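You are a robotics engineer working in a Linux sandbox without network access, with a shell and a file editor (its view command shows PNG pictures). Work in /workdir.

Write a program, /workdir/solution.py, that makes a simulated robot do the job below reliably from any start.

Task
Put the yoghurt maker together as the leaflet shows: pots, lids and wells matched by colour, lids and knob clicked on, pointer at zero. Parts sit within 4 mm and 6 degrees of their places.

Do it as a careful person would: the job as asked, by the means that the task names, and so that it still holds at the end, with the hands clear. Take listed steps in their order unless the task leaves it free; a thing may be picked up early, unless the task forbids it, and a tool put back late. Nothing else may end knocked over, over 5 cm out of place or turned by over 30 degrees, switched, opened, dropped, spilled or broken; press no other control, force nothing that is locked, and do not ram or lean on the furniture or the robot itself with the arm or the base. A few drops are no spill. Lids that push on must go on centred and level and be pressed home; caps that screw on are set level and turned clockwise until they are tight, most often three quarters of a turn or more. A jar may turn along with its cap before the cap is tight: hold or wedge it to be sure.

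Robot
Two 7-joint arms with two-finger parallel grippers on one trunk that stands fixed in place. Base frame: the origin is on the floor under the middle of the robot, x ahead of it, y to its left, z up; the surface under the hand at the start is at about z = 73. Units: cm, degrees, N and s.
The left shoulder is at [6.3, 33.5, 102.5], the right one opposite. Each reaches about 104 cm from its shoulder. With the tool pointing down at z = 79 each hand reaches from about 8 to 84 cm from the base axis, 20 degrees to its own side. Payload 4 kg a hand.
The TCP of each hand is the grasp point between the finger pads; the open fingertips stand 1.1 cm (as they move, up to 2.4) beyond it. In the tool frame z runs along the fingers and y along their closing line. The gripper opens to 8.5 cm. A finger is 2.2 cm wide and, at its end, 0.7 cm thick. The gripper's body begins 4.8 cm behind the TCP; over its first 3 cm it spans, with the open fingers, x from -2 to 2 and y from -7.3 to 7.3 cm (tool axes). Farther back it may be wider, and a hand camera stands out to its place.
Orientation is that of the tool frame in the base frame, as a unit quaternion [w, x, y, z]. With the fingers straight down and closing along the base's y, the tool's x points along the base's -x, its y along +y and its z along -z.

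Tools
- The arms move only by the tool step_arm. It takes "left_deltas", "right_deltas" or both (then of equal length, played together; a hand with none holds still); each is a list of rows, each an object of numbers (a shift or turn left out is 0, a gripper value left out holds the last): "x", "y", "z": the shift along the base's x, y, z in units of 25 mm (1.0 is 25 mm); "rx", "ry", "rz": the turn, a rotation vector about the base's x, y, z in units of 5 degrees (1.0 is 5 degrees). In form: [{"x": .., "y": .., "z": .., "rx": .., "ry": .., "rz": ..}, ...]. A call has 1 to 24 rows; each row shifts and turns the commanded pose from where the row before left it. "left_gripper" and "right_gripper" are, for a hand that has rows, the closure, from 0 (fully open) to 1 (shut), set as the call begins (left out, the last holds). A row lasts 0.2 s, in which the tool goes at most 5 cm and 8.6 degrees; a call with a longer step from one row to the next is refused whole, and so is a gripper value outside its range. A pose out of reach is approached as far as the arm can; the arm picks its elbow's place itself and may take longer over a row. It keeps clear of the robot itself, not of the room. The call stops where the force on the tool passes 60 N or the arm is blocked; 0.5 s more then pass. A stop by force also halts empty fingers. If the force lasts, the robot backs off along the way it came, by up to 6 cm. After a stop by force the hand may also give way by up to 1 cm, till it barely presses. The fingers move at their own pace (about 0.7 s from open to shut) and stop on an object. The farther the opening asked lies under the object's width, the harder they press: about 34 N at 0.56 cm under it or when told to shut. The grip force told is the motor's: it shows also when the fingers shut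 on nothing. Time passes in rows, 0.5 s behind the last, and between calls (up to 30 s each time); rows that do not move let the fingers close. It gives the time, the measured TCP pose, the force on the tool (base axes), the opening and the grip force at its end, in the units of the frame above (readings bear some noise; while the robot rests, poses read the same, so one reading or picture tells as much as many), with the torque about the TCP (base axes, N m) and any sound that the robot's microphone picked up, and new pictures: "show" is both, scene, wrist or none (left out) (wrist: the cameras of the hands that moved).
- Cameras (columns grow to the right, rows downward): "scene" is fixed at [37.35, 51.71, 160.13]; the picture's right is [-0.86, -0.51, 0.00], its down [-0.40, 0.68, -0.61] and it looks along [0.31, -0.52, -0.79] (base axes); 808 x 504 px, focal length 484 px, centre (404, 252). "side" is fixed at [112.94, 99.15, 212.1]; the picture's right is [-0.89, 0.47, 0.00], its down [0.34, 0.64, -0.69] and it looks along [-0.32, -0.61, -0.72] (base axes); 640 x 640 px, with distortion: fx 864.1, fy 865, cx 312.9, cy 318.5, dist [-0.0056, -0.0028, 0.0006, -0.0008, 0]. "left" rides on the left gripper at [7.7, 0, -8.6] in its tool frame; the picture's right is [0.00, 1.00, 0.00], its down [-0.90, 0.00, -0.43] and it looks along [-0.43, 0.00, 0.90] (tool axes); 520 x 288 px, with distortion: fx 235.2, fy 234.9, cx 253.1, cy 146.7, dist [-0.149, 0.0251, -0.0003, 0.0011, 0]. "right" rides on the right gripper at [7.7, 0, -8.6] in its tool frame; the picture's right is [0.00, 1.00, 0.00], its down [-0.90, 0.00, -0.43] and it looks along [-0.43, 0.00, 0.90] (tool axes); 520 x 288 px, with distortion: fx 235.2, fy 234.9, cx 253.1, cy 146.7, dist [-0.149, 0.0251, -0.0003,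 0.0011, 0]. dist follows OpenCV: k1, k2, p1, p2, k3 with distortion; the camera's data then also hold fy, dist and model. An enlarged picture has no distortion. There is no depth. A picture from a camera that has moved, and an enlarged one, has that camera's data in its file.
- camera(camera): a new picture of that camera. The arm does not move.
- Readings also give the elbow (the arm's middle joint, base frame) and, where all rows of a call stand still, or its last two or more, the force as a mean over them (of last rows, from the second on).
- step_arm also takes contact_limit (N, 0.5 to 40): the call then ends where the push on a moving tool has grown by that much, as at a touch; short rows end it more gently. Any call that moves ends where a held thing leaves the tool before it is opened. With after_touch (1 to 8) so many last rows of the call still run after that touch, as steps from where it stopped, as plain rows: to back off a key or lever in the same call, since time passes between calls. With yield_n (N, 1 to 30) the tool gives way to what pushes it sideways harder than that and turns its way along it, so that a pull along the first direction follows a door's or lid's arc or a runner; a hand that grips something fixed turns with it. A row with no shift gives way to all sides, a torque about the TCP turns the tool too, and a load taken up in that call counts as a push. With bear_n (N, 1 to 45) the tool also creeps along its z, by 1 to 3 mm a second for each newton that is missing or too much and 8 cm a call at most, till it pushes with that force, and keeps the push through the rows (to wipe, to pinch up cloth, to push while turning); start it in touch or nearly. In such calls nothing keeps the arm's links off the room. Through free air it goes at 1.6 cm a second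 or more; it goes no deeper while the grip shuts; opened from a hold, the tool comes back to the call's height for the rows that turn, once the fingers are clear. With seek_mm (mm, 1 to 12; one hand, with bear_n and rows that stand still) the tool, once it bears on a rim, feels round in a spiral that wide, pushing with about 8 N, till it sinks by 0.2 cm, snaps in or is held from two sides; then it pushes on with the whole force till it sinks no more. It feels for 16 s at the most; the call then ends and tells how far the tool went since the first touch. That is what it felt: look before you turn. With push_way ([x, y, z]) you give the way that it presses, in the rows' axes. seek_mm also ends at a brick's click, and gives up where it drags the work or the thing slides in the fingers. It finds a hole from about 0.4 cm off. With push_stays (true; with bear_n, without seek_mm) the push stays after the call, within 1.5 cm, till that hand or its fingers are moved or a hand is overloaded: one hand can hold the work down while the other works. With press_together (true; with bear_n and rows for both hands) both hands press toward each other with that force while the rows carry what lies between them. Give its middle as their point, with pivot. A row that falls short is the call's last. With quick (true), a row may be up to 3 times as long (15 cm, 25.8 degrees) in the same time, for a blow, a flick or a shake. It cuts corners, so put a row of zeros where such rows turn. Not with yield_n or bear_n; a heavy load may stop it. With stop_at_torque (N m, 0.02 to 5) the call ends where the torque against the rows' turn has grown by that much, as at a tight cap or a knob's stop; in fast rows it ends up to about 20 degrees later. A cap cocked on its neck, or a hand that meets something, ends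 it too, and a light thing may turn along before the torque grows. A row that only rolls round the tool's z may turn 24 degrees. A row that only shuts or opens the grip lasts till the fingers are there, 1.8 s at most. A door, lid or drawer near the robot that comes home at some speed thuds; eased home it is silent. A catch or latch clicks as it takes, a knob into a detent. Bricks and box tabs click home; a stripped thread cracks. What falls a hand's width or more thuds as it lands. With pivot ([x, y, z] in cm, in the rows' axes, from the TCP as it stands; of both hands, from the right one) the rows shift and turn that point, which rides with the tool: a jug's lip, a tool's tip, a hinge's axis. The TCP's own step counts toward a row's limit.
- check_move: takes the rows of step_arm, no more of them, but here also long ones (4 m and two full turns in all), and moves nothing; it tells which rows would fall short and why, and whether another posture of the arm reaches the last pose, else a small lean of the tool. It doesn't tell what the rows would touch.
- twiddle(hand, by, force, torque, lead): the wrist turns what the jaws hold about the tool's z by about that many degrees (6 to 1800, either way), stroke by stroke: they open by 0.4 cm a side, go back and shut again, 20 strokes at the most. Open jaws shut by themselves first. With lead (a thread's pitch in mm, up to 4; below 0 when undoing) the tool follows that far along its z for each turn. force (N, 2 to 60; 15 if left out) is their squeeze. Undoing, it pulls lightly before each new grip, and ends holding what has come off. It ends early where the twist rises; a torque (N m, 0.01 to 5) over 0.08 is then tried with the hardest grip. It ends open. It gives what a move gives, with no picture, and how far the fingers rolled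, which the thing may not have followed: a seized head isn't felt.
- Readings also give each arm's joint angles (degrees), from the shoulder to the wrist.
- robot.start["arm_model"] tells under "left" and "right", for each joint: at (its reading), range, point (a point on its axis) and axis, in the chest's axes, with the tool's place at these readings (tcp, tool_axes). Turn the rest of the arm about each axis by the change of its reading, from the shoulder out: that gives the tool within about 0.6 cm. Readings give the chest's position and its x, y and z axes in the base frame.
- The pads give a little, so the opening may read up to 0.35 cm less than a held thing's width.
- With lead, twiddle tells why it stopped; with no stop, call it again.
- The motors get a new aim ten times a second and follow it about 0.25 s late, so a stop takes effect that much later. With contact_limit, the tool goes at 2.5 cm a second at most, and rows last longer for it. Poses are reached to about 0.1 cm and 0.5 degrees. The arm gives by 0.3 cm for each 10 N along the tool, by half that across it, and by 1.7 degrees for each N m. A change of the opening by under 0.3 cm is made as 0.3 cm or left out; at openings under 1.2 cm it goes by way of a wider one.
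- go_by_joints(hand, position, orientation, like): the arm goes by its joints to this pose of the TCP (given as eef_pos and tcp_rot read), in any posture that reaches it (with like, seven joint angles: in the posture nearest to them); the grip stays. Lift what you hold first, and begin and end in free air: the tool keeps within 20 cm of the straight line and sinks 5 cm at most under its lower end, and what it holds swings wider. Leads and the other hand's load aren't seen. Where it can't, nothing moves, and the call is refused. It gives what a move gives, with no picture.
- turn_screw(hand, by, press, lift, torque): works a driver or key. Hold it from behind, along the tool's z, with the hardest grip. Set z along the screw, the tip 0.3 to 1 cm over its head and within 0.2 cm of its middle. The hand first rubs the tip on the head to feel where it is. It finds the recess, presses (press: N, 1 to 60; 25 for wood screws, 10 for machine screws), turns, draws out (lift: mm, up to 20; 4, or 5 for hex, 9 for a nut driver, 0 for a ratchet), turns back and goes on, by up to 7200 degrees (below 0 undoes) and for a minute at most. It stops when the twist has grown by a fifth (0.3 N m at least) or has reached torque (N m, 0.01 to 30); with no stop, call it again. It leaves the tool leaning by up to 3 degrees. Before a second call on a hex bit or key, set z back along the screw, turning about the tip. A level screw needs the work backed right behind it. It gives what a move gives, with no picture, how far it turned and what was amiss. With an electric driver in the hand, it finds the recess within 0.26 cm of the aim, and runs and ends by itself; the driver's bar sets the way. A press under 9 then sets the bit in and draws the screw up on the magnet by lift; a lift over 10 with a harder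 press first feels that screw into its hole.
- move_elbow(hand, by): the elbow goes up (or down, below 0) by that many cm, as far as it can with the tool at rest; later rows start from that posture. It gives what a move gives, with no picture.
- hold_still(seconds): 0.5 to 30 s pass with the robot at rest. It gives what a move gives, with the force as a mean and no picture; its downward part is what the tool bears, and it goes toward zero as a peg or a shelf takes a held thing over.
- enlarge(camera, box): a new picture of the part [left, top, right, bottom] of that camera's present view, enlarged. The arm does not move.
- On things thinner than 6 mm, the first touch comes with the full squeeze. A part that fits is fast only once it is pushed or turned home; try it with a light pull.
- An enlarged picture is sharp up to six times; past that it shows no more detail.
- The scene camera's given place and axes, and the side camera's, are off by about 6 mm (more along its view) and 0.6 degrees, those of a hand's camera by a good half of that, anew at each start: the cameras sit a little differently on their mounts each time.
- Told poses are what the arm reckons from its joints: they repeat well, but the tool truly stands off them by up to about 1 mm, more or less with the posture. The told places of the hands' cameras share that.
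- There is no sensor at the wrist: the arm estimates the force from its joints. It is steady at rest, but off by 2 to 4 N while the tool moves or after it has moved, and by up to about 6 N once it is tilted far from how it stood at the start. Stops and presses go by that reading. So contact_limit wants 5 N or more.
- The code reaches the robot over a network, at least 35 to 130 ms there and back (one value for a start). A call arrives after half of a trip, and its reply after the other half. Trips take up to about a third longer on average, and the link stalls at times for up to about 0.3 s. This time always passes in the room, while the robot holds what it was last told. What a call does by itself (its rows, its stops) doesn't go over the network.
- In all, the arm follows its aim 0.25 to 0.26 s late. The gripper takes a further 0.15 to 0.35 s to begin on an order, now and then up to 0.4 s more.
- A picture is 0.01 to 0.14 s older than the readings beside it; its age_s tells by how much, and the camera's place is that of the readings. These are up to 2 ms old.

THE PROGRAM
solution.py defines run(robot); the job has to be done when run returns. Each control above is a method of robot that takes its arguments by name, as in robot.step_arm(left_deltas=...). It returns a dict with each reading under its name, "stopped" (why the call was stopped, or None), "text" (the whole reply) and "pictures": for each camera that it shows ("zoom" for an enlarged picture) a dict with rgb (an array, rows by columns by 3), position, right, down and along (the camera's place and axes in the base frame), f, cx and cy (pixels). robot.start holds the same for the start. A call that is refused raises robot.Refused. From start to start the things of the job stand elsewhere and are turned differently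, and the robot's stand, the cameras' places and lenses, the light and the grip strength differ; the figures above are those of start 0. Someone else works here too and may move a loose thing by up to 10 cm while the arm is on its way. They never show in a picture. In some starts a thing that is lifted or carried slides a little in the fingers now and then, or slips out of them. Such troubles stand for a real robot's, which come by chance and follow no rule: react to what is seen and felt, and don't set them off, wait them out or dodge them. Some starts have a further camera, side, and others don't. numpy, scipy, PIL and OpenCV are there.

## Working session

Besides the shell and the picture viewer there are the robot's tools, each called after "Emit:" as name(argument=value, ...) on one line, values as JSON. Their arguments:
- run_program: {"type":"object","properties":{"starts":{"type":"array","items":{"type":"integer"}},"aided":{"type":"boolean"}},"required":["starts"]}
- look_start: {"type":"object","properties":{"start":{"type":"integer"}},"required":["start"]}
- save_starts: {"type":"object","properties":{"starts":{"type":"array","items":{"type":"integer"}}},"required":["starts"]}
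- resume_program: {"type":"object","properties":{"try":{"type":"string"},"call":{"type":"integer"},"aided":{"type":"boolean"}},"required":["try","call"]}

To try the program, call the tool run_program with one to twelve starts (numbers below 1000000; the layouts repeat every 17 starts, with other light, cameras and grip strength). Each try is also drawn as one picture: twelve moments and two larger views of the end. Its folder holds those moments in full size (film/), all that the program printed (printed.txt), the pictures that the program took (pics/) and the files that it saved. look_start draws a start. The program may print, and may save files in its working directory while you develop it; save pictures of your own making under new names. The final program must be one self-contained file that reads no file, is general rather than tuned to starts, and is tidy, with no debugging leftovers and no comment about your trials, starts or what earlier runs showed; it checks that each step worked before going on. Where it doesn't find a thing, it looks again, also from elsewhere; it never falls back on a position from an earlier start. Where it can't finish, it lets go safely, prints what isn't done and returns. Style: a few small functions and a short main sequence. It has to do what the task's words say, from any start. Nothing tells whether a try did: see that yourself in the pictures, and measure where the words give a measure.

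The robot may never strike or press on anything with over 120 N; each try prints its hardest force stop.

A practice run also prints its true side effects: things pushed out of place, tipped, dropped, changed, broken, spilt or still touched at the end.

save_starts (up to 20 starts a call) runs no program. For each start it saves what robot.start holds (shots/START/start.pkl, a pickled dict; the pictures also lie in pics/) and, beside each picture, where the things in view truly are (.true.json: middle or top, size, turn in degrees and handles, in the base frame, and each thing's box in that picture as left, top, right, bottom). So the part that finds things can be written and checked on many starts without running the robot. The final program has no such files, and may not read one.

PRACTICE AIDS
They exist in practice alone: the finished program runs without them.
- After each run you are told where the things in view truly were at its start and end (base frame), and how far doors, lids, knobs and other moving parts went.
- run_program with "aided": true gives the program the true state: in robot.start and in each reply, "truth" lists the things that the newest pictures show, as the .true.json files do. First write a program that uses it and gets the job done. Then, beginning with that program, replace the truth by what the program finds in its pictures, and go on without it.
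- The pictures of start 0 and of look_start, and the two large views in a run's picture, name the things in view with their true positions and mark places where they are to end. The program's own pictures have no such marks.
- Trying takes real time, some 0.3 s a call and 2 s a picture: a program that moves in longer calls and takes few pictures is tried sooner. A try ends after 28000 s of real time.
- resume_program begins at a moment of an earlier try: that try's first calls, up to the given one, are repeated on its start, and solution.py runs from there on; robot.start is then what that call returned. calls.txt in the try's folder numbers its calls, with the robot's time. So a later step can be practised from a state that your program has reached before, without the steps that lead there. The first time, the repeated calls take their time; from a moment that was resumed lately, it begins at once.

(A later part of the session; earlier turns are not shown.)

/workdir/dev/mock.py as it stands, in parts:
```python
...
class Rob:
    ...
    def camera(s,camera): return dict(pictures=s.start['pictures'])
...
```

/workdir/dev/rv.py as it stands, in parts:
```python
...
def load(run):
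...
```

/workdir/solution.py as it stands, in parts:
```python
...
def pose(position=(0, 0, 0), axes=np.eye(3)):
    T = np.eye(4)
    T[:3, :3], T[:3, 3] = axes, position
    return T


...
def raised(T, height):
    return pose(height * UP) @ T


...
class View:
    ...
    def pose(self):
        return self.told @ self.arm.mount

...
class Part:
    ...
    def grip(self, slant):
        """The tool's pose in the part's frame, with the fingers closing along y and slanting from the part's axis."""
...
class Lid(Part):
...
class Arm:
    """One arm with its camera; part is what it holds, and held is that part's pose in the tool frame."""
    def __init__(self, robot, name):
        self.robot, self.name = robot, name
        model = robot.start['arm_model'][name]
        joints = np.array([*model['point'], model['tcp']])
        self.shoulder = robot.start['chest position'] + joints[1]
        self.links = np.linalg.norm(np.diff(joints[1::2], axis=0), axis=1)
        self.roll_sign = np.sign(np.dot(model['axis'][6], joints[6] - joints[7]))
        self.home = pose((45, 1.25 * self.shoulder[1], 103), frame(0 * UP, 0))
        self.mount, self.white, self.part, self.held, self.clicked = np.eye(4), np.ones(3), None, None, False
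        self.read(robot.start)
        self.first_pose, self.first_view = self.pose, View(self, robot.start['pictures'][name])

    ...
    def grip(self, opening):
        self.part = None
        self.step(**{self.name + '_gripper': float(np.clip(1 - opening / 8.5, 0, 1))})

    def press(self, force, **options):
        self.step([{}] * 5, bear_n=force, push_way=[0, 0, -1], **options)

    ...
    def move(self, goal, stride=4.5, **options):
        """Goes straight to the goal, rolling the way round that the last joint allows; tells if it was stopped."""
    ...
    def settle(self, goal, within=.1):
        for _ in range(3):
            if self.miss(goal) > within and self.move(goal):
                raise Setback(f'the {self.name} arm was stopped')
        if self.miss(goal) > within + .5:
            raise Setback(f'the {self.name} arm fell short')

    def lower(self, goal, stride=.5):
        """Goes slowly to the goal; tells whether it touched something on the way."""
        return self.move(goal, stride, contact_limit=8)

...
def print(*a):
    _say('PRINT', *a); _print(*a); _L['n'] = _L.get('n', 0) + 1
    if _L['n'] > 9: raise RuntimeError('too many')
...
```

Emit:
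run_program(starts=[34,37,38,41,42,44,46,47,48], aided=true)

```text
start 34: the program ran to its end; ended at 862 s after 475 calls; force stops 0; side effects: none; picture: runs/022_start34/film.png
truly, at the start (base frame, cm): yoghurt pot middle [78.6, -34.9, 77.9], turned 106.0 degrees; yoghurt pot middle [67.9, -59.4, 75.7], turned -180.0 degrees; yoghurt pot middle [86.8, -31.1, 76.4], turned 29.0 degrees; yoghurt pot middle [66.5, -29.5, 77.9], turned -90.0 degrees; yoghurt pot middle [68.7, -38.1, 77.9], turned 146.0 degrees; yoghurt pot middle [80.9, -46.6, 77.9], turned -173.0 degrees; clear cover middle [61.7, 26.8, 79.7], turned -180.0 degrees; pot lid middle [59.4, 9.7, 75.2], turned -90.0 degrees; pot lid middle [58.0, -27.8, 75.2], turned -99.0 degrees; pot lid middle [58.2, -38.7, 75.2], turned -69.0 degrees; pot lid middle [68.3, 9.7, 75.2], turned -90.0 degrees; pot lid middle [77.2, 9.7, 75.2], turned -90.0 degrees; pot lid middle [55.4, -51.4, 75.2], turned -167.0 degrees; timer knob middle [48.8, -6.1, 75.4], turned -111.0 degrees; yoghurt maker base middle [66.1, -9.5, 76.7], turned -90.0 degrees; yoghurt maker board middle [65.0, -9.5, 73.7], turned -90.0 degrees
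truly, at the end (base frame, cm): yoghurt pot middle [72.5, -1.5, 80.5], turned 167.0 degrees; yoghurt pot middle [72.5, -9.6, 80.5], turned 166.0 degrees; yoghurt pot middle [72.4, -17.6, 80.5], turned 99.0 degrees; yoghurt pot middle [64.7, -1.6, 80.5], turned -46.0 degrees; yoghurt pot middle [64.7, -9.6, 80.5], turned -140.0 degrees; yoghurt pot middle [64.6, -17.5, 80.5], turned 172.0 degrees; clear cover middle [68.5, -9.6, 82.3], turned 90.0 degrees; pot lid middle [72.5, -1.5, 83.5], turned -105.0 degrees; pot lid middle [72.5, -9.6, 83.5], turned 5.0 degrees; pot lid middle [72.4, -17.6, 83.5], turned -71.0 degrees; pot lid middle [64.7, -1.6, 83.5], turned -73.0 degrees; pot lid middle [64.7, -9.6, 83.5], turned -105.0 degrees; pot lid middle [64.6, -17.5, 83.5], turned -107.0 degrees; timer knob middle [56.9, -17.0, 78.1], turned -90.0 degrees
green pot: it has moved; looking again
The yoghurt maker is put together.

start 37: the program ran to its end; ended at 667 s after 366 calls; force stops 0; side effects: none; picture: runs/022_start37/film.png
truly, at the start (base frame, cm): yoghurt pot middle [60.5, -23.0, 77.9], turned -90.0 degrees; yoghurt pot middle [50.6, -35.6, 77.9], turned 93.0 degrees; yoghurt pot middle [60.5, -14.5, 77.9], turned -90.0 degrees; yoghurt pot middle [51.5, -14.5, 77.9], turned -90.0 degrees; yoghurt pot middle [51.5, -23.0, 77.9], turned -90.0 degrees; yoghurt pot middle [60.7, -34.8, 77.9], turned -143.0 degrees; clear cover middle [54.3, 48.3, 79.7], turned 106.0 degrees; pot lid middle [44.4, 24.7, 75.2], turned -90.0 degrees; pot lid middle [39.5, -13.7, 75.2], turned 50.0 degrees; pot lid middle [36.9, -23.8, 75.2], turned 33.0 degrees; pot lid middle [53.3, 24.7, 75.2], turned -90.0 degrees; pot lid middle [62.2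, 24.7, 75.2], turned -90.0 degrees; pot lid middle [39.1, -33.4, 75.2], turned -46.0 degrees; timer knob middle [34.5, 10.4, 75.4], turned -87.0 degrees; yoghurt maker base middle [51.1, 5.5, 76.7], turned -90.0 degrees; yoghurt maker board middle [50.0, 5.5, 73.7], turned -90.0 degrees
truly, at the end (base frame, cm): yoghurt pot middle [57.4, 13.6, 80.5], turned -60.0 degrees; yoghurt pot middle [57.4, 5.6, 80.5], turned 153.0 degrees; yoghurt pot middle [57.4, -2.4, 80.5], turned -104.0 degrees; yoghurt pot middle [49.6, 13.6, 80.5], turned -76.0 degrees; yoghurt pot middle [49.5, 5.6, 80.5], turned -90.0 degrees; yoghurt pot middle [49.6, -2.4, 80.5], turned -113.0 degrees; clear cover middle [53.5, 5.5, 82.3], turned 90.0 degrees; pot lid middle [57.4, 13.6, 83.7], turned -93.0 degrees; pot lid middle [57.4, 5.6, 83.5], turned 63.0 degrees; pot lid middle [57.4, -2.4, 83.5], turned 128.0 degrees; pot lid middle [49.6, 13.6, 83.5], turned 164.0 degrees; pot lid middle [49.5, 5.6, 83.5], turned 179.0 degrees; pot lid middle [49.6, -2.4, 83.5], turned 1.0 degrees; timer knob middle [41.9, -2.0, 78.1], turned -91.0 degrees
The yoghurt maker is put together.

start 38: the program ran to its end; ended at 960 s after 518 calls; force stops 0; side effects: none; picture: runs/022_start38/film.png
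truly, at the start (base frame, cm): yoghurt pot middle [74.9, -24.1, 77.9], turned -116.0 degrees; yoghurt pot middle [61.4, -34.1, 77.9], turned -134.0 degrees; yoghurt pot middle [74.8, -13.5, 77.9], turned -63.0 degrees; yoghurt pot middle [65.4, -13.8, 77.9], turned -42.0 degrees; yoghurt pot middle [64.0, -23.9, 77.9], turned 147.0 degrees; yoghurt pot middle [72.9, -36.5, 77.9], turned -137.0 degrees; clear cover middle [60.7, 47.1, 79.7], turned 40.0 degrees; pot lid middle [49.2, 26.5, 75.2], turned 0.0 degrees; pot lid middle [46.1, -14.1, 75.2], turned 68.0 degrees; pot lid middle [50.4, -25.4, 75.2], turned 31.0 degrees; pot lid middle [63.3, 24.7, 75.2], turned -90.0 degrees; pot lid middle [74.8, 25.9, 75.2], turned -84.0 degrees; pot lid middle [52.6, -34.8, 75.2], turned -104.0 degrees; timer knob middle [42.3, 13.2, 74.7], turned -30.0 degrees; yoghurt maker base middle [61.1, 5.5, 76.7], turned -90.0 degrees; yoghurt maker board middle [60.0, 5.5, 73.7], turned -90.0 degrees
truly, at the end (base frame, cm): yoghurt pot middle [67.5, 13.6, 80.5], turned -52.0 degrees; yoghurt pot middle [67.4, 5.5, 80.5], turned -43.0 degrees; yoghurt pot middle [67.4, -2.5, 80.5], turned -75.0 degrees; yoghurt pot middle [59.7, 13.5, 80.5], turned -27.0 degrees; yoghurt pot middle [59.6, 5.5, 80.5], turned 164.0 degrees; yoghurt pot middle [59.7, -2.5, 80.5], turned -107.0 degrees; clear cover middle [63.5, 5.6, 82.3], turned -90.0 degrees; pot lid middle [67.5, 13.6, 83.5], turned -38.0 degrees; pot lid middle [67.4, 5.5, 83.5], turned 83.0 degrees; pot lid middle [67.4, -2.5, 83.5], turned 135.0 degrees; pot lid middle [59.7, 13.5, 83.5], turned 180.0 degrees; pot lid middle [59.6, 5.5, 83.5], turned -112.0 degrees; pot lid middle [59.7, -2.5, 83.5], turned -59.0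 degrees; timer knob middle [51.9, -2.0, 78.1], turned -89.0 degrees
green pot: it slipped out of the fingers; looking again
yellow pot: it has moved; looking again
cover: it does not go into its seat; looking again
The yoghurt maker is put together.

start 41: the program ran to its end; ended at 840 s after 475 calls; force stops 0; side effects: none; picture: runs/022_start41/film.png
truly, at the start (base frame, cm): yoghurt pot middle [64.5, -20.1, 77.9], turned -171.0 degrees; yoghurt pot middle [56.5, -31.5, 77.9], turned -90.0 degrees; yoghurt pot middle [74.9, -17.6, 76.4], turned -177.0 degrees; yoghurt pot middle [55.4, -14.9, 77.9], turned -31.0 degrees; yoghurt pot middle [56.5, -23.0, 77.9], turned -90.0 degrees; yoghurt pot middle [67.0, -35.7, 77.9], turned -145.0 degrees; clear cover middle [52.7, 43.6, 79.7], turned 89.0 degrees; pot lid middle [49.4, 24.7, 75.2], turned -90.0 degrees; pot lid middle [46.5, -14.5, 75.2], turned -90.0 degrees; pot lid middle [46.5, -23.0, 75.2], turned -90.0 degrees; pot lid middle [58.3, 24.7, 75.2], turned -90.0 degrees; pot lid middle [67.2, 24.7, 75.2], turned -90.0 degrees; pot lid middle [47.3, -36.9, 75.2], turned 127.0 degrees; timer knob middle [36.7, 11.2, 74.5], turned -92.0 degrees; yoghurt maker base middle [56.1, 5.5, 76.7], turned -90.0 degrees; yoghurt maker board middle [55.0, 5.5, 73.7], turned -90.0 degrees
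truly, at the end (base frame, cm): yoghurt pot middle [62.4, 13.5, 80.5], turned -139.0 degrees; yoghurt pot middle [62.5, 5.6, 80.5], turned -75.0 degrees; yoghurt pot middle [62.4, -2.4, 80.5], turned -162.0 degrees; yoghurt pot middle [54.6, 13.6, 80.5], turned -30.0 degrees; yoghurt pot middle [54.6, 5.6, 80.5], turned -104.0 degrees; yoghurt pot middle [54.7, -2.4, 80.5], turned -128.0 degrees; clear cover middle [58.5, 5.6, 82.3], turned 90.0 degrees; pot lid middle [62.4, 13.5, 83.5], turned -89.0 degrees; pot lid middle [62.5, 5.6, 83.5], turned -3.0 degrees; pot lid middle [62.4, -2.4, 83.5], turned -91.0 degrees; pot lid middle [54.6, 13.6, 83.5], turned 164.0 degrees; pot lid middle [54.6, 5.6, 83.5], turned 180.0 degrees; pot lid middle [54.7, -2.4, 83.5], turned 161.0 degrees; timer knob middle [46.9, -2.0, 78.1], turned -90.0 degrees
purple lid: it is not where it was; looking again
purple lid: it is not where it was; looking again
The yoghurt maker is put together.

start 42: the program ran to its end; ended at 982 s after 524 calls; force stops 0; side effects: none; picture: runs/022_start42/film.png
truly, at the start (base frame, cm): yoghurt pot middle [66.5, -26.6, 77.9], turned -104.0 degrees; yoghurt pot middle [64.3, -34.3, 77.9], turned -98.0 degrees; yoghurt pot middle [79.0, -18.9, 75.7], turned -98.0 degrees; yoghurt pot middle [59.7, -18.0, 77.9], turned 5.0 degrees; yoghurt pot middle [54.1, -27.9, 77.9], turned -2.0 degrees; yoghurt pot middle [78.5, -37.1, 75.7], turned 87.0 degrees; clear cover middle [51.2, 46.6, 79.7], turned 85.0 degrees; pot lid middle [49.4, 24.7, 75.2], turned -90.0 degrees; pot lid middle [46.5, -14.5, 75.2], turned -90.0 degrees; pot lid middle [46.5, -23.0, 75.2], turned -90.0 degrees; pot lid middle [58.3, 24.7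, 75.2], turned -90.0 degrees; pot lid middle [67.1, 29.5, 75.2], turned -156.0 degrees; pot lid middle [48.2, -36.4, 75.2], turned 18.0 degrees; timer knob middle [36.7, 20.0, 74.5], turned -90.0 degrees; yoghurt maker base middle [56.1, 5.5, 76.7], turned -90.0 degrees; yoghurt maker board middle [55.0, 5.5, 73.7], turned -90.0 degrees
truly, at the end (base frame, cm): yoghurt pot middle [62.4, 13.2, 80.5], turned -59.0 degrees; yoghurt pot middle [62.1, 5.2, 80.5], turned -63.0 degrees; yoghurt pot middle [62.1, -2.9, 80.5], turned -102.0 degrees; yoghurt pot middle [54.5, 13.4, 80.5], turned 49.0 degrees; yoghurt pot middle [54.4, 5.3, 80.5], turned 27.0 degrees; yoghurt pot middle [54.3, -2.6, 80.5], turned -153.0 degrees; clear cover middle [58.3, 5.3, 82.3], turned 89.0 degrees; pot lid middle [62.4, 13.2, 83.5], turned -91.0 degrees; pot lid middle [62.1, 5.2, 83.5], turned -150.0 degrees; pot lid middle [62.1, -2.9, 83.5], turned -1.0 degrees; pot lid middle [54.5, 13.4, 83.5], turned -88.0 degrees; pot lid middle [54.4, 5.3, 83.5], turned 156.0 degrees; pot lid middle [54.3, -2.6, 83.5], turned 62.0 degrees; timer knob middle [46.6, -2.1, 78.1], turned -93.0 degrees
red pot: it has moved; looking again
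The yoghurt maker is put together.

start 44: the program ran to its end; ended at 740 s after 412 calls; force stops 0; side effects: none; picture: runs/022_start44/film.png
truly, at the start (base frame, cm): yoghurt pot middle [79.8, -20.5, 77.9], turned 28.0 degrees; yoghurt pot middle [66.5, -26.5, 77.9], turned -90.0 degrees; yoghurt pot middle [77.6, -7.4, 77.9], turned 105.0 degrees; yoghurt pot middle [66.5, -9.5, 77.9], turned -90.0 degrees; yoghurt pot middle [68.0, -18.3, 77.9], turned -72.0 degrees; yoghurt pot middle [75.2, -31.3, 77.9], turned 16.0 degrees; clear cover middle [67.1, 53.1, 79.7], turned 139.0 degrees; pot lid middle [56.1, 31.8, 75.2], turned 17.0 degrees; pot lid middle [56.5, -9.5, 75.2], turned -90.0 degrees; pot lid middle [56.5, -18.0, 75.2], turned -90.0 degrees; pot lid middle [68.1, 31.8, 75.2], turned 66.0 degrees; pot lid middle [78.0, 32.6, 75.2], turned 103.0 degrees; pot lid middle [54.9, -33.3, 74.9], turned 167.0 degrees; timer knob middle [50.3, 22.1, 75.4], turned -24.0 degrees; yoghurt maker base middle [66.1, 10.5, 76.7], turned -90.0 degrees; yoghurt maker board middle [65.0, 10.5, 73.7], turned -90.0 degrees
truly, at the end (base frame, cm): yoghurt pot middle [72.5, 18.6, 80.5], turned 42.0 degrees; yoghurt pot middle [72.4, 10.6, 80.5], turned -90.0 degrees; yoghurt pot middle [72.5, 2.5, 80.5], turned 106.0 degrees; yoghurt pot middle [64.7, 18.5, 80.5], turned -94.0 degrees; yoghurt pot middle [64.7, 10.5, 80.5], turned -72.0 degrees; yoghurt pot middle [64.7, 2.5, 80.5], turned 46.0 degrees; clear cover middle [68.5, 10.5, 82.3], turned 89.0 degrees; pot lid middle [72.5, 18.6, 83.5], turned 33.0 degrees; pot lid middle [72.4, 10.6, 83.5], turned -91.0 degrees; pot lid middle [72.5, 2.5, 83.5], turned -90.0 degrees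; pot lid middle [64.7, 18.5, 83.5], turned 1.0 degrees; pot lid middle [64.7, 10.5, 83.7], turned 59.0 degrees; pot lid middle [64.7, 2.5, 83.5], turned -63.0 degrees; timer knob middle [56.9, 3.0, 78.1], turned -88.0 degrees
The yoghurt maker is put together.

start 46: the program ran to its end; ended at 976 s after 540 calls; force stops 0; side effects: none; picture: runs/022_start46/film.png
truly, at the start (base frame, cm): yoghurt pot middle [81.8, -33.0, 76.4], turned 147.0 degrees; yoghurt pot middle [61.5, -41.5, 77.9], turned -90.0 degrees; yoghurt pot middle [79.2, -22.4, 76.4], turned -68.0 degrees; yoghurt pot middle [61.5, -24.5, 77.9], turned -90.0 degrees; yoghurt pot middle [61.5, -33.0, 77.9], turned -90.0 degrees; yoghurt pot middle [74.3, -41.6, 77.9], turned -46.0 degrees; clear cover middle [60.2, 39.4, 79.6], turned -41.0 degrees; pot lid middle [46.9, 16.5, 75.2], turned 101.0 degrees; pot lid middle [51.5, -24.5, 75.2], turned -90.0 degrees; pot lid middle [51.5, -33.0, 75.2], turned -90.0 degrees; pot lid middle [63.3, 14.7, 75.2], turned -90.0 degrees; pot lid middle [72.2, 14.7, 75.2], turned -90.0 degrees; pot lid middle [51.5, -41.5, 75.2], turned -90.0 degrees; timer knob middle [44.4, -0.2, 75.4], turned 52.0 degrees; yoghurt maker base middle [61.1, -4.5, 76.7], turned -90.0 degrees; yoghurt maker board middle [60.0, -4.5, 73.7], turned -90.0 degrees
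truly, at the end (base frame, cm): yoghurt pot middle [67.3, 3.3, 80.5], turned -144.0 degrees; yoghurt pot middle [67.4, -4.7, 80.5], turned 15.0 degrees; yoghurt pot middle [67.3, -12.7, 80.5], turned -24.0 degrees; yoghurt pot middle [59.6, 3.5, 80.5], turned -77.0 degrees; yoghurt pot middle [59.5, -4.7, 80.5], turned 1.0 degrees; yoghurt pot middle [59.5, -12.6, 80.5], turned -30.0 degrees; clear cover middle [63.4, -4.5, 82.3], turned -91.0 degrees; pot lid middle [67.3, 3.3, 83.5], turned 89.0 degrees; pot lid middle [67.4, -4.7, 83.5], turned 33.0 degrees; pot lid middle [67.3, -12.7, 83.5], turned -104.0 degrees; pot lid middle [59.6, 3.5, 83.5], turned -90.0 degrees; pot lid middle [59.5, -4.7, 83.5], turned -87.0 degrees; pot lid middle [59.5, -12.6, 83.5], turned -26.0 degrees; timer knob middle [51.7, -12.0, 78.1], turned -93.0 degrees
green lid: the fingers find no room around it; looking again
knob: it slipped out of the fingers; looking again
The yoghurt maker is put together.

start 47: the program ran to its end; ended at 793 s after 437 calls; force stops 0; side effects: none; picture: runs/022_start47/film.png
truly, at the start (base frame, cm): yoghurt pot middle [70.9, -19.1, 77.9], turned 122.0 degrees; yoghurt pot middle [56.5, -31.5, 77.9], turned -90.0 degrees; yoghurt pot middle [74.7, -8.5, 77.0], turned 73.0 degrees; yoghurt pot middle [56.5, -14.5, 77.9], turned -90.0 degrees; yoghurt pot middle [56.7, -21.8, 77.9], turned -18.0 degrees; yoghurt pot middle [65.9, -34.3, 77.9], turned 117.0 degrees; clear cover middle [59.9, 38.5, 79.7], turned -178.0 degrees; pot lid middle [49.4, 24.7, 75.2], turned -90.0 degrees; pot lid middle [46.5, -14.5, 75.2], turned -90.0 degrees; pot lid middle [46.5, -23.0, 75.2], turned -90.0 degrees; pot lid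 middle [58.3, 24.7, 75.2], turned -90.0 degrees; pot lid middle [67.2, 24.7, 75.2], turned -90.0 degrees; pot lid middle [46.5, -31.5, 75.2], turned -90.0 degrees; timer knob middle [36.6, 15.7, 74.5], turned -91.0 degrees; yoghurt maker base middle [56.1, 5.5, 76.7], turned -90.0 degrees; yoghurt maker board middle [55.0, 5.5, 73.7], turned -90.0 degrees
truly, at the end (base frame, cm): yoghurt pot middle [62.4, 13.4, 80.5], turned 71.0 degrees; yoghurt pot middle [62.4, 5.5, 80.5], turned -63.0 degrees; yoghurt pot middle [62.4, -2.5, 80.5], turned 162.0 degrees; yoghurt pot middle [54.5, 13.5, 80.5], turned -90.0 degrees; yoghurt pot middle [54.6, 5.5, 80.5], turned -39.0 degrees; yoghurt pot middle [54.6, -2.4, 80.5], turned 134.0 degrees; clear cover middle [58.4, 5.5, 82.3], turned 90.0 degrees; pot lid middle [62.4, 13.4, 83.5], turned 160.0 degrees; pot lid middle [62.4, 5.5, 83.5], turned -104.0 degrees; pot lid middle [62.4, -2.5, 83.5], turned -88.0 degrees; pot lid middle [54.5, 13.5, 83.5], turned 149.0 degrees; pot lid middle [54.6, 5.5, 83.5], turned -61.0 degrees; pot lid middle [54.6, -2.4, 83.5], turned -45.0 degrees; timer knob middle [46.9, -2.0, 78.1], turned -90.0 degrees
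red pot: it has moved; looking again
The yoghurt maker is put together.

start 48: the program ran to its end; ended at 946 s after 491 calls; force stops 0; side effects: none; picture: runs/022_start48/film.png
truly, at the start (base frame, cm): yoghurt pot middle [74.9, -21.8, 77.9], turned -168.0 degrees; yoghurt pot middle [66.5, -31.7, 77.9], turned 98.0 degrees; yoghurt pot middle [73.9, -12.8, 77.9], turned -122.0 degrees; yoghurt pot middle [61.5, -14.5, 77.9], turned -90.0 degrees; yoghurt pot middle [61.5, -23.0, 77.9], turned -90.0 degrees; yoghurt pot middle [75.8, -31.2, 77.9], turned 69.0 degrees; clear cover middle [62.0, 47.2, 79.7], turned 138.0 degrees; pot lid middle [54.4, 24.7, 75.2], turned -90.0 degrees; pot lid middle [47.0, -12.1, 75.2], turned 177.0 degrees; pot lid middle [53.2, -23.2, 75.2], turned 136.0 degrees; pot lid middle [64.2, 23.8, 75.2], turned -19.0 degrees; pot lid middle [72.2, 24.7, 75.2], turned -90.0 degrees; pot lid middle [53.1, -32.7, 75.2], turned 44.0 degrees; timer knob middle [42.1, 14.2, 74.5], turned 86.0 degrees; yoghurt maker base middle [61.1, 5.5, 76.7], turned -90.0 degrees; yoghurt maker board middle [60.0, 5.5, 73.7], turned -90.0 degrees
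truly, at the end (base frame, cm): yoghurt pot middle [67.5, 13.5, 80.5], turned -90.0 degrees; yoghurt pot middle [67.5, 5.5, 80.5], turned 166.0 degrees; yoghurt pot middle [67.5, -2.4, 80.5], turned -90.0 degrees; yoghurt pot middle [59.7, 13.6, 80.5], turned -64.0 degrees; yoghurt pot middle [59.7, 5.6, 80.5], turned -90.0 degrees; yoghurt pot middle [59.7, -2.4, 80.5], turned 101.0 degrees; clear cover middle [63.6, 5.7, 82.3], turned 90.0 degrees; pot lid middle [67.5, 13.5, 83.5], turned -104.0 degrees; pot lid middle [67.5, 5.5, 83.5], turned -158.0 degrees; pot lid middle [67.5, -2.4, 83.5], turned -132.0 degrees; pot lid middle [59.7, 13.6, 83.5], turned -120.0 degrees; pot lid middle [59.7, 5.6, 83.7], turned -164.0 degrees; pot lid middle [59.7, -2.4, 83.5], turned 91.0 degrees; timer knob middle [51.9, -2.0, 78.1], turned -86.0 degrees
purple pot: it has moved; looking again
The yoghurt maker is put together.
```

```bash
cd /workdir; python dev/lg.py 022; python dev/fk.py 022
```

```text
== 022_start34 [475   862] PRINT The yoghurt maker is put together.
[ 56   107] pick green pot RAISED Setback('it has moved') best 0.09
[113   212] plan yellow pot right ASIDE lean [0.0, -0.0] yaw -90
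[125   244] set_aside yellow pot [-19.86, -52.86, -4.83] clicked False best 0.00
[130   251] plan yellow pot right ASIDE lean [-35.0, -21.0] yaw 30
[143   284] set_aside yellow pot [-1.99, -49.1, -4.07] clicked False best 0.00
[268   516] press_home red lid [0.13, 0.01, 0.06] clicked True best 0.00
[418   766] press_home blue lid [0.05, -0.1, 0.03] clicked True best 0.00
   seeks 1 snaps 7
== 022_start37 [366   667] PRINT The yoghurt maker is put together.
[364   662] inspect cover at [53.6, 5.8, 82.2] err [0.07, 0.33, -0.15] tilt 3.0/0 yawerr 0.5 seat [0.05, 0.02, -0.15] best 0.89
   seeks 0 snaps 7
== 022_start38 [518   960] PRINT The yoghurt maker is put together.
[ 58   121]       right {} [74.74, -13.35, 89.97] w 0.76 F [-0.0, 0.0, 2.0] [] the held thing left the tool; the comman
[ 58   121] seat green pot RAISED Setback('it slipped out of the fingers') best 0.00
[117   224] pick yellow pot RAISED Setback('it has moved') best 0.12
[408   726] plan knob left ASIDE lean [-1.0, 0.0] yaw -1
[420   759] set_aside knob [-0.52, -13.59, -2.76] clicked False best 0.00
[462   874] seat cover RAISED Setback('it does not go into its seat') best 0.00
[468   888] set_aside cover [-5.94, 33.01, -2.05] clicked False best 0.00
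   seeks 3 snaps 7
== 022_start41 [475   840] PRINT The yoghurt maker is put together.
[117   216] inspect green lid at [46.6, -22.9, 75.2] err [0.08, 0.14, 0.0] tilt 0.0/0 seat  best 0.33
[137   249] inspect green lid at [62.4, -2.3, 83.5] err [0.02, 0.09, -0.01] tilt 0.0/0 seat [-0.02, 0.08, -0.01] best 0.34
[164   294] inspect red lid at [49.5, 24.8, 75.2] err [0.08, 0.14, 0.0] tilt 0.0/0 seat  best 0.40
[255   452] inspect purple lid RAISED Setback('it is not where it was') best 0.27
[287   495] inspect purple lid RAISED Setback('it is not where it was') best 0.25
[318   540] inspect purple lid at [47.4, -36.8, 75.2] err [0.07, 0.12, 0.0] tilt 0.0/0 seat  best 0.29
[324   552] pick purple lid at [47.4, -36.8, 75.2] err [0.07, 0.12, 0.0] tilt 0.0/0 w 5.68 shift [0.0, 0.02] best 0.34
[338   574] inspect purple lid at [54.7, -2.3, 83.5] err [0.1, 0.11, 0.01] tilt 0.0/0 seat [0.06, 0.1, 0.01] best 0.34
[393   671] inspect knob at [36.7, 11.2, 74.3] err [0.03, 0.01, -0.16] tilt 88.9/90 yawerr 178.7 seat  best 0.62
[393   671] plan knob left ASIDE lean [-1.0, 0.0] yaw -1
[399   684] pick knob at [36.7, 11.2, 74.3] err [0.03, 0.01, -0.16] tilt 88.9/90 yawerr 178.7 w 2.92 shift [-0.07, 0.03] best 0.68
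[405   698] set_aside knob [-0.47, -13.49, -2.26] clicked False best 0.00
[410   706] inspect knob at [46.7, -15.3, 75.9] err [0.08, 0.06, -0.07] tilt 88.7/90 yawerr -2.6 seat  best 0.64
[410   706] plan knob left ASIDE lean [34.0, 19.0] yaw 30
[417   724] pick knob at [46.7, -15.3, 75.9] err [0.08, 0.06, -0.07] tilt 88.7/90 yawerr -2.6 w 2.96 shift [-0.11, -0.03] best 0.67
[423   742] set_aside knob [-0.33, -13.37, -2.74] clicked False best 0.00
   seeks 2 snaps 7
== 022_start42 [524   982] PRINT The yoghurt maker is put together.
[ 51   101] plan green pot right ASIDE lean [10.0, -1.0] yaw -8
[ 63   129] set_aside green pot [-9.81, -44.94, -4.87] clicked False best 0.00
[ 68   136] plan green pot right ASIDE lean [-28.0, -16.0] yaw 30
[ 81   168] set_aside green pot [-9.78, -44.97, -4.06] clicked False best 0.00
[137   280] pick red pot RAISED Setback('it has moved') best 0.12
[261   495] inspect red lid at [62.4, 13.2, 83.8] err [-0.12, -0.03, -0.08] tilt 0.0/10 seat [0.1, 0.02, 0.32] best 0.65
[266   506] press_home red lid [0.1, 0.02, 0.32] clicked True best 0.00
[278   523] plan purple pot right ASIDE lean [11.0, -1.0] yaw -3
[291   553] set_aside purple pot [-8.37, -15.01, -2.98] clicked False best 0.00
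[296   561] plan purple pot right ASIDE lean [26.0, -44.0] yaw 120
[308   594] set_aside purple pot [25.57, -21.51, -3.96] clicked False best 0.00
[405   756] press_home purple lid [0.01, 0.15, 0.12] clicked True best 0.00
[464   848] inspect knob at [36.7, 20.1, 74.6] err [0.04, 0.14, 0.12] tilt 88.8/90 yawerr -8.3 seat  best 0.66
[464   848] plan knob right ASIDE lean [39.0, -0.0] yaw 0
[470   863] pick knob at [36.7, 20.1, 74.6] err [0.04, 0.14, 0.12] tilt 88.8/90 yawerr -8.3 w 2.97 shift [-0.09, -0.02] best 0.66
[476   878] set_aside knob [-0.8, -19.46, -2.68] clicked False best 0.00
   seeks 5 snaps 7
== 022_start44 [412   740] PRINT The yoghurt maker is put together.
[193   346] press_home red lid [0.1, 0.08, 0.02] clicked True best 0.00
[299   532] press_home purple lid [-0.01, -0.03, 0.05] clicked True best 0.00
[357   642] press_home blue lid [0.12, 0.13, 0.09] clicked True best 0.00
   seeks 2 snaps 7
== 022_start46 [540   976] PRINT The yoghurt maker is put together.
[140   268] inspect green lid at [67.4, -12.2, 83.8] err [-0.11, 0.21, -0.32] tilt 15.8/16 seat [-0.01, 0.19, 0.28] best 0.50
[199   368] press_home green lid [-0.2, -0.2, 0.14] clicked True best 0.00
[374   699] press_home purple lid [-0.15, -0.12, 0.24] clicked True best 0.00
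[446   816]       left {} [46.2, -2.73, 89.35] w 0.0 F [-2.0, 2.0, 1.0] ['heard: thud'] the held thing left the tool; the comman
[446   816] seat knob RAISED Setback('it slipped out of the fingers') best 0.00
[500   906] inspect knob at [51.6, -11.9, 78.2] err [-0.12, 0.06, 0.09] tilt 10.1/0 yawerr -0.8 seat [-0.41, -0.06, 0.09] best 0.60
[506   919] pick knob at [51.6, -11.9, 78.2] err [-0.12, 0.06, 0.09] tilt 10.1/0 yawerr -0.8 w 3.0 shift [0.17, -0.05] best 0.59
[520   939] inspect cover at [60.5, 40.0, 79.5] err [0.32, 0.45, -0.13] tilt 3.6/6 yawerr 0.6 seat  best 0.71
[527   950] pick cover at [60.5, 40.0, 79.5] err [0.32, 0.45, -0.13] tilt 3.6/6 yawerr 0.6 w 3.19 shift [-0.06, 0.02] best 0.76
   seeks 10 snaps 7
== 022_start47 [437   792] PRINT The yoghurt maker is put together.
[ 99   188] pick red pot RAISED Setback('it has moved') best 0.08
[370   656] inspect knob at [36.4, 15.8, 74.5] err [-0.17, 0.05, -0.0] tilt 89.1/90 yawerr 9.1 seat  best 0.58
[370   656] plan knob right ASIDE lean [39.0, -0.0] yaw -1
[376   671] pick knob at [36.4, 15.8, 74.5] err [-0.17, 0.05, -0.0] tilt 89.1/90 yawerr 9.1 w 2.96 shift [0.0, -0.03] best 0.77
[382   688] set_aside knob [5.56, -25.48, -2.41] clicked False best 0.00
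[435   788] inspect cover at [58.3, 5.5, 82.1] err [-0.12, 0.01, -0.22] tilt 0.0/0 yawerr -2.6 seat [-0.08, -0.08, -0.22] best 0.88
   seeks 2 snaps 7
== 022_start48 [491   946] PRINT The yoghurt maker is put together.
[148   318] press_home green lid [-0.01, 0.02, 0.11] clicked True best 0.00
[219   439] pick purple pot RAISED Setback('it has moved') best 0.14
[341   650] press_home purple lid [0.05, 0.1, 0.08] clicked True best 0.00
[401   770] press_home blue lid [0.09, 0.13, -0.04] clicked True best 0.00
[412   787] inspect knob at [42.3, 14.3, 74.6] err [0.16, 0.06, 0.07] tilt 88.3/90 yawerr -2.8 seat  best 0.57
[412   787] plan knob right ASIDE lean [38.0, -3.0] yaw -4
[418   804] pick knob at [42.3, 14.3, 74.6] err [0.16, 0.06, 0.07] tilt 88.3/90 yawerr -2.8 w 2.92 shift [-0.01, 0.04] best 0.78
[424   821] set_aside knob [5.52, -25.31, -2.49] clicked False best 0.00
   seeks 7 snaps 7
022_start34 elbow-wall 15@147 wrist-wall 11@112 lat -13@98 J2min 13@24 J5 -60@41 J6 22@127 102@137 J7 -153@2
022_start37 elbow-wall 12@228 wrist-wall 12@70 lat -18@19 J2min 10@346 J5 59@19 J6 26@141 88@344 J7 139@2
022_start38 elbow-wall 8@195 wrist-wall 11@268 lat -18@2 J2min 14@51 J5 68@19 J6 29@204 93@496 J7 138@2
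022_start41 elbow-wall 11@2 wrist-wall 10@254 lat -18@19 J2min 12@455 J5 65@19 J6 24@399 90@2 J7 139@2
022_start42 elbow-wall 8@61 wrist-wall 8@59 lat -18@19 J2min 12@505 J5 65@19 J6 24@61 102@472 J7 143@2
022_start44 elbow-wall 10@273 wrist-wall 8@273 lat -15@19 J2min 13@200 J5 68@19 J6 22@17 85@194 J7 148@2
022_start46 elbow-wall 18@2 wrist-wall 11@278 lat -18@2 J2min 13@173 J5 64@19 J6 27@40 90@2 J7 141@2
022_start47 elbow-wall 10@386 wrist-wall 12@386 lat -16@19 J2min 12@415 J5 58@19 J6 27@299 92@417 J7 154@2
022_start48 elbow-wall 8@2 wrist-wall 12@249 lat -17@2 J2min 14@210 J5 66@19 J6 28@418 87@467 J7 150@2
```

```bash
cd /workdir; grep -B6 -A1 "seat red lid" runs/022_start37/log.txt | cut -c1-220; grep -B6 -A1 "seat orange lid" runs/022_start44/log.txt | cut -c1-220; grep -B6 -A1 "seat orange lid" runs/022_start48/log.txt | cut -c1-220;  grep -B6 -A1 "seat blue lid" runs/022_start48/log.txt | cut -c1-220; ls runs/022_start37; cat runs/022_start37/printed.txt
```

```text
[156   294] inspect yellow lid at [57.3, 5.7, 83.5] err [-0.07, 0.12, 0.03] tilt 0.0/0 seat [-0.02, 0.13, 0.03] best 0.71 cpu 0.6
[161   301] inspect red lid at [44.4, 24.9, 75.2] err [-0.01, 0.19, 0.0] tilt 0.0/0 seat  best 0.71 cpu 0.7
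[161   301] plan red lid right direct lean [5.0, 9.0] yaw 60 cpu 0.4
[167   313] pick red lid at [44.4, 24.9, 75.2] err [-0.01, 0.19, 0.0] tilt 0.0/0 w 5.69 shift [-0.03, -0.01] best 0.89 cpu 0.1
[171   321]       right {'contact_limit': 8} [57.42, 13.67, 85.35] w 5.69 F [0.0, -1.0, 0.0] [] the force on the tool changed by as much
[173   324]       right {} [57.59, 13.79, 84.89] w 7.09 F [0.0, 0.0, -2.0] ['heard: snap'] 
[174   325] seat red lid [0.21, 0.25, -0.31] clicked True best 0.00 cpu 0.0
[180   332] inspect red lid at [57.4, 13.8, 83.6] err [-0.01, 0.17, -0.07] tilt 0.0/0 seat [0.04, 0.18, 0.13] best 0.72 cpu 0.4
[305   540] inspect purple lid at [64.7, 2.5, 83.4] err [0.02, -0.02, -0.08] tilt 0.0/0 seat [0.07, 0.01, -0.08] best 0.58 cpu 0.6
[309   545] inspect orange lid at [78.1, 32.7, 75.2] err [0.05, 0.05, 0.0] tilt 0.0/0 seat  best 0.73 cpu 0.5
[309   545] plan orange lid left direct lean [10.0, -0.0] yaw 0 cpu 0.1
[315   557] pick orange lid at [78.1, 32.7, 75.2] err [0.05, 0.05, 0.0] tilt 0.0/0 w 5.7 shift [-0.03, -0.03] best 0.87 cpu 0.1
[319   565]       left {'contact_limit': 8} [64.63, 10.6, 85.28] w 5.7 F [-1.0, -0.0, 1.0] [] the force on the tool changed by as much
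[321   568]       left {} [64.78, 10.48, 84.54] w 7.18 F [-1.0, -1.0, 0.0] ['heard: snap'] 
[322   569] seat orange lid [0.28, -0.04, -0.57] clicked True best 0.00 cpu 0.1
[328   576] inspect orange lid at [64.8, 10.5, 83.6] err [0.08, 0.02, -0.11] tilt 0.0/0 seat [0.15, 0.05, 0.09] best 0.64 cpu 0.5
[347   657] inspect purple lid at [59.8, -2.3, 83.5] err [0.1, 0.1, -0.04] tilt 0.0/0 seat [0.03, 0.09, -0.04] best 0.64 cpu 0.6
[353   667] inspect orange lid at [72.4, 24.9, 75.2] err [0.22, 0.2, 0.0] tilt 0.0/0 seat  best 0.77 cpu 0.6
[353   667] plan orange lid left direct lean [9.0, 5.0] yaw 30 cpu 0.3
[359   680] pick orange lid at [72.4, 24.9, 75.2] err [0.22, 0.2, 0.0] tilt 0.0/0 w 5.67 shift [-0.07, -0.01] best 0.91 cpu 0.1
[363   689]       left {'contact_limit': 8} [59.84, 5.52, 85.27] w 5.67 F [1.0, 1.0, 2.0] [] the force on the tool changed by as much
[365   692]       left {} [59.91, 5.49, 84.96] w 7.16 F [-0.0, 0.0, 1.0] ['heard: snap'] 
[366   694] seat orange lid [0.21, -0.18, -0.28] clicked True best 0.00 cpu 0.0
[372   700] inspect orange lid at [59.9, 5.7, 83.5] err [0.21, 0.13, -0.18] tilt 0.0/0 seat [0.12, 0.11, 0.02] best 0.68 cpu 0.6
[372   700] inspect orange lid at [59.9, 5.7, 83.5] err [0.21, 0.13, -0.18] tilt 0.0/0 seat [0.12, 0.11, 0.02] best 0.68 cpu 0.6
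[376   705] inspect blue lid at [64.4, 24.0, 75.2] err [0.22, 0.21, 0.0] tilt 0.0/0 seat  best 0.78 cpu 0.6
[376   705] plan blue lid left direct lean [-0.0, 0.0] yaw 59 cpu 0.3
[382   720] pick blue lid at [64.4, 24.0, 75.2] err [0.22, 0.21, 0.0] tilt 0.0/0 w 5.67 shift [-0.09, -0.04] best 0.99 cpu 0.1
[386   729]       left {'contact_limit': 8} [59.81, 13.58, 85.74] w 5.67 F [-0.0, 0.0, -2.0] [] the force on the tool changed by as much
[387   746]       left {'bear_n': 10} [59.9, 13.54, 85.04] w 5.67 F [-0.0, -3.0, 7.0] ['the left tool went since the first touch: [0.06, -0.01, -0.37]'] 
[390   752] seat blue lid [0.22, -0.15, -0.66] clicked False best 0.00 cpu 0.1
[396   759] inspect blue lid at [59.9, 13.7, 83.5] err [0.18, 0.15, -0.24] tilt 0.0/0 seat [0.09, 0.13, -0.04] best 0.65 cpu 0.5
calls.txt
film
film.png
log.txt
moves.txt
pics
printed.txt
solution.py
views.pkl
The yoghurt maker is put together.
```

```bash
cd /workdir; sed -n 170,175p runs/022_start37/calls.txt | cut -c1-250; for s in 34 37 38 41 42 44 46 47 48; do echo "== $s"; grep -E "snap|pop" runs/022_start$s/log.txt | sed -E "s/ +/ /g; s/\['heard: //; s/'bear_n': //; s/w [0-9.]+ //" | cut -c1-70 | tr '\n' ';' | sed -E 's/\[[0-9.-]+, [0-9.-]+, ([0-9.]+)\] F/\1/g; s/\[ ?([0-9]+) [0-9]+\]/\1/g; s/\.0//g'; echo; done; grep -E "^(17[0-4]) " runs/022_start37/moves.txt
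```

```text
170 318.1 s step_arm
171 320.7 s step_arm
172 322.3 s step_arm
173 324.1 s step_arm
174 325.3 s step_arm
175 326.5 s step_arm
== 34
206 right {25} 85.35 [-12, -3, 23] snap;231 right {25} 858 [-6, -3, 21] snap'];267 right {30} 86.81 [-10, -4, 27] snap';357 right {25} 84.87 [-4, -4, 21] snap'];382 left {} 85.24 [1, 1, 1] snap'] ;417 left {30} 86.59 [-6, 6, 27] snap'] ;440 right {25} 79.78 [-6, -4, 24] snap'] ;
== 37
124 right {25} 855 [-6, -2, 22] snap'];147 right {25} 84.79 [-6, -3, 20] snap'] ;173 right {} 84.89 [0, 0, -2] snap'] ;262 right {25} 85 [-6, -5, 23] snap'] ;286 left {25} 854 [-5, 2, 24] snap'] ;311 left {25} 84.78 [-5, 1, 21] snap'] ;334 left {25} 79.76 [-5, 4, 23] snap'] ;
== 38
209 right {25} 84.62 [-7, -2, 23] snap'];234 left {25} 85.12 [-8, 4, 22] snap'] ;258 left {25} 851 [-7, 2, 24] snap'] ;348 right {25} 84.93 [-8, -5, 22] snap'];372 left {25} 85.24 [-6, 1, 24] snap'] ;396 left {25} 84.64 [-6, 2, 24] snap'] ;437 left {25} 79.95 [-9, 5, 25] snap'] ;
== 41
128 right {25} 857 [-9, -4, 24] snap'];152 right {25} 85.19 [-9, -8, 21] snap'] ;176 left {25} 84.92 [-7, 3, 20] snap'] ;329 right {25} 84.98 [-7, -5, 22] snap'];356 left {25} 857 [-9, 2, 24] snap'] ;381 left {25} 84.78 [-6, 2, 23] snap'] ;444 left {25} 79.83 [-7, 5, 23] snap'] ;
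== 42
204 right {25} 857 [-6, -2, 24] snap'];228 right {25} 853 [-2, -1, 20] snap'] ;265 left {30} 86.63 [-7, 5, 26] snap'] ;404 right {30} 86.58 [-6, -5, 28] snap'];427 left {25} 84.78 [-6, 4, 22] snap'] ;451 left {25} 85.16 [-8, 6, 24] snap'] ;493 right {25} 79.66 [-6, 1, 24] snap'] ;
== 44
132 left {25} 85.25 [-8, 4, 21] snap'] ;157 left {25} 85.18 [-8, 2, 23] snap'] ;192 left {30} 86.68 [-10, 2, 28] snap'] ;298 left {30} 86.64 [-7, 3, 27] snap'] ;321 left {} 84.54 [-1, -1, 0] snap'] ;356 left {30} 86.66 [-11, 1, 29] snap'] ;379 left {25} 79.56 [-6, 5, 21] snap'] ;
== 46
198 right {30} 86.59 [-8, -4, 28] snap';241 right {25} 84.93 [-8, 6, 22] snap'] ;266 right {25} 84.88 [2, -5, 22] snap'] ;373 right {30} 86.58 [-7, -5, 30] snap';399 left {25} 85.13 [-8, 9, 23] snap'] ;424 left {25} 853 [-8, 5, 22] snap'] ;492 right {25} 79.64 [-5, -6, 26] snap';
== 47
166 left {25} 85.1 [-6, 3, 20] snap'] ;190 left {25} 85.21 [-7, 7, 23] snap'] ;214 left {25} 84.75 [-7, 1, 22] snap'] ;305 right {25} 851 [-6, -7, 24] snap'];330 left {25} 856 [-7, 3, 23] snap'] ;356 left {25} 855 [-6, 2, 24] snap'] ;404 right {25} 79.84 [-5, -5, 24] snap'];
== 48
147 right {30} 86.59 [-9, -5, 28] snap'];174 left {25} 84.86 [-6, 5, 22] snap'] ;200 left {25} 84.84 [-6, 3, 22] snap'] ;340 right {30} 86.59 [-10, -6, 30] snap';365 left {} 84.96 [-0, 0, 1] snap'] ;400 left {30} 86.63 [-8, 5, 29] snap'] ;443 right {25} 79.89 [-7, -5, 25] snap'];
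170 318 ('seat', 'red lid') right [57.27, 13.59, 88.25] J [39.2, 53.9, -4.1, 52.2, 0.4, 64.5, 15.5] n 3
171 321 ('seat', 'red lid') right [57.42, 13.67, 85.35] J [39.1, 55.4, -4.3, 54.6, 0.8, 60.2, 15.9] n 11
172 322 ('seat', 'red lid') right [57.51, 13.77, 84.92] J [39.0, 55.4, -4.4, 55.6, 0.8, 58.5, 16.1] n 5
173 324 ('seat', 'red lid') right [57.59, 13.79, 84.89] J [39.0, 55.4, -4.4, 55.6, 0.8, 58.4, 16.1] n 1
174 325 ('seat', 'red lid') right [57.36, 13.61, 87.46] J [39.2, 54.0, -4.3, 53.4, 1.0, 62.6, 15.8] n 3
```

```bash
cd /workdir; cat dev/exp_lib.py | head -40; cat src/[a-y]_*.py > solution.py; cat >> solution.py <<'EOF'

def run(robot):
    robot.start['pictures'] = {h: robot.camera(camera=h)['pictures'][h] for h in ('left', 'right')}
    if 'arm_model' not in robot.start: robot.start['arm_model'] = MODEL
    arm = Arm(robot, 'right')
    def tell(tag):
        r = robot.camera(camera='right')
        print(tag, arm.pose[:3, 3].round(2), arm.width, [(t['name'][-3:], t['centre']) for t in r['truth'] if abs(t['centre'][0] - 57.4) < 1 and abs(t['centre'][1] - 13.6) < 1], arm.clicked)
    old = arm.read
    def read(r):
        old(r); print('    ', r['right_contact_force'], [l for l in r['text'].splitlines() if l.startswith('heard')])
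    arm.read = read
    tell('start')
    lid = Lid('red', np.eye(4)); R = arm.pose[:3, :3]
    tool = pose([57.35, 13.65, 85.3], R)
    arm.settle(raised(tool, 3)); arm.settle(tool); arm.grip(0); tell('gripped')
    arm.move(raised(tool, 1), .3); tell('lifted')
    arm.move(tool, .2); arm.grip(7.1); tell('released'); arm.move(raised(tool, 4)); arm.grip(0)
    arm.lower(raised(tool, 0), .2); tell('touch')
    for f in (12, 20, 30, 40):
        arm.press(f); tell(f)
    arm.move(raised(tool, 6)); tell('end')
EOF
python - <<'EOF'
import pickle
m=pickle.load(open('/workdir/shots/3/start.pkl','rb'))['arm_model']
import numpy as np
open('/workdir/solution.py','a').write('MODEL='+repr({h:{k:np.asarray(v).tolist() for k,v in d.items()} for h,d in m.items() if h in('left','right')})+'\n')
EOF
python -c "import ast;ast.parse(open('/workdir/solution.py').read())"
```

```text
import numpy as np
from scipy.spatial.transform import Rotation as Ro
class H:
    def __init__(s, robot, name): s.robot, s.n, s.r = robot, name, robot.start
    def show(s, tag):
        r, n = s.r, s.n
        print(tag, r['clock'], r[n+'_eef_pos'], 'w', r[n+'_grip_width'], 'F', r[n+'_contact_force'], (r['stopped'] or '')[30:70], [l for l in r['text'].splitlines() if l.startswith('heard')])
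    def step(s, tag, rows, **k):
        s.r = s.robot.step_arm(**{s.n+'_deltas': rows}, **k); s.show(tag)
    def go(s, tag, p, R=None, stride=4, **k):
        r, n = s.r, s.n
        R0 = Ro.from_quat(np.roll(r[n+'_tcp_rot'], -1)); R = R0 if R is None else R
        d = np.array(p) - r[n+'_eef_pos']; rv = (R * R0.inv()).as_rotvec(degrees=True)
        c = 1 + int(max(np.linalg.norm(d) / stride, np.linalg.norm(rv) / 8))
        s.step(tag, [dict(zip(('x','y','z','rx','ry','rz'), np.r_[d/c/2.5, rv/c/5].tolist()))] * c + [{}], **k)
    def truth(s, *names):
        r = s.robot.camera(camera=s.n)
        print('   ', [(t['name'][-4:], t['centre'], t['tilt'], t['yaw']) for t in r['truth'] if any(a in t['name'] for a in names) and t['centre'][2] > 77.95])
DOWN = Ro.from_quat([0, 1, 0, 0])
```

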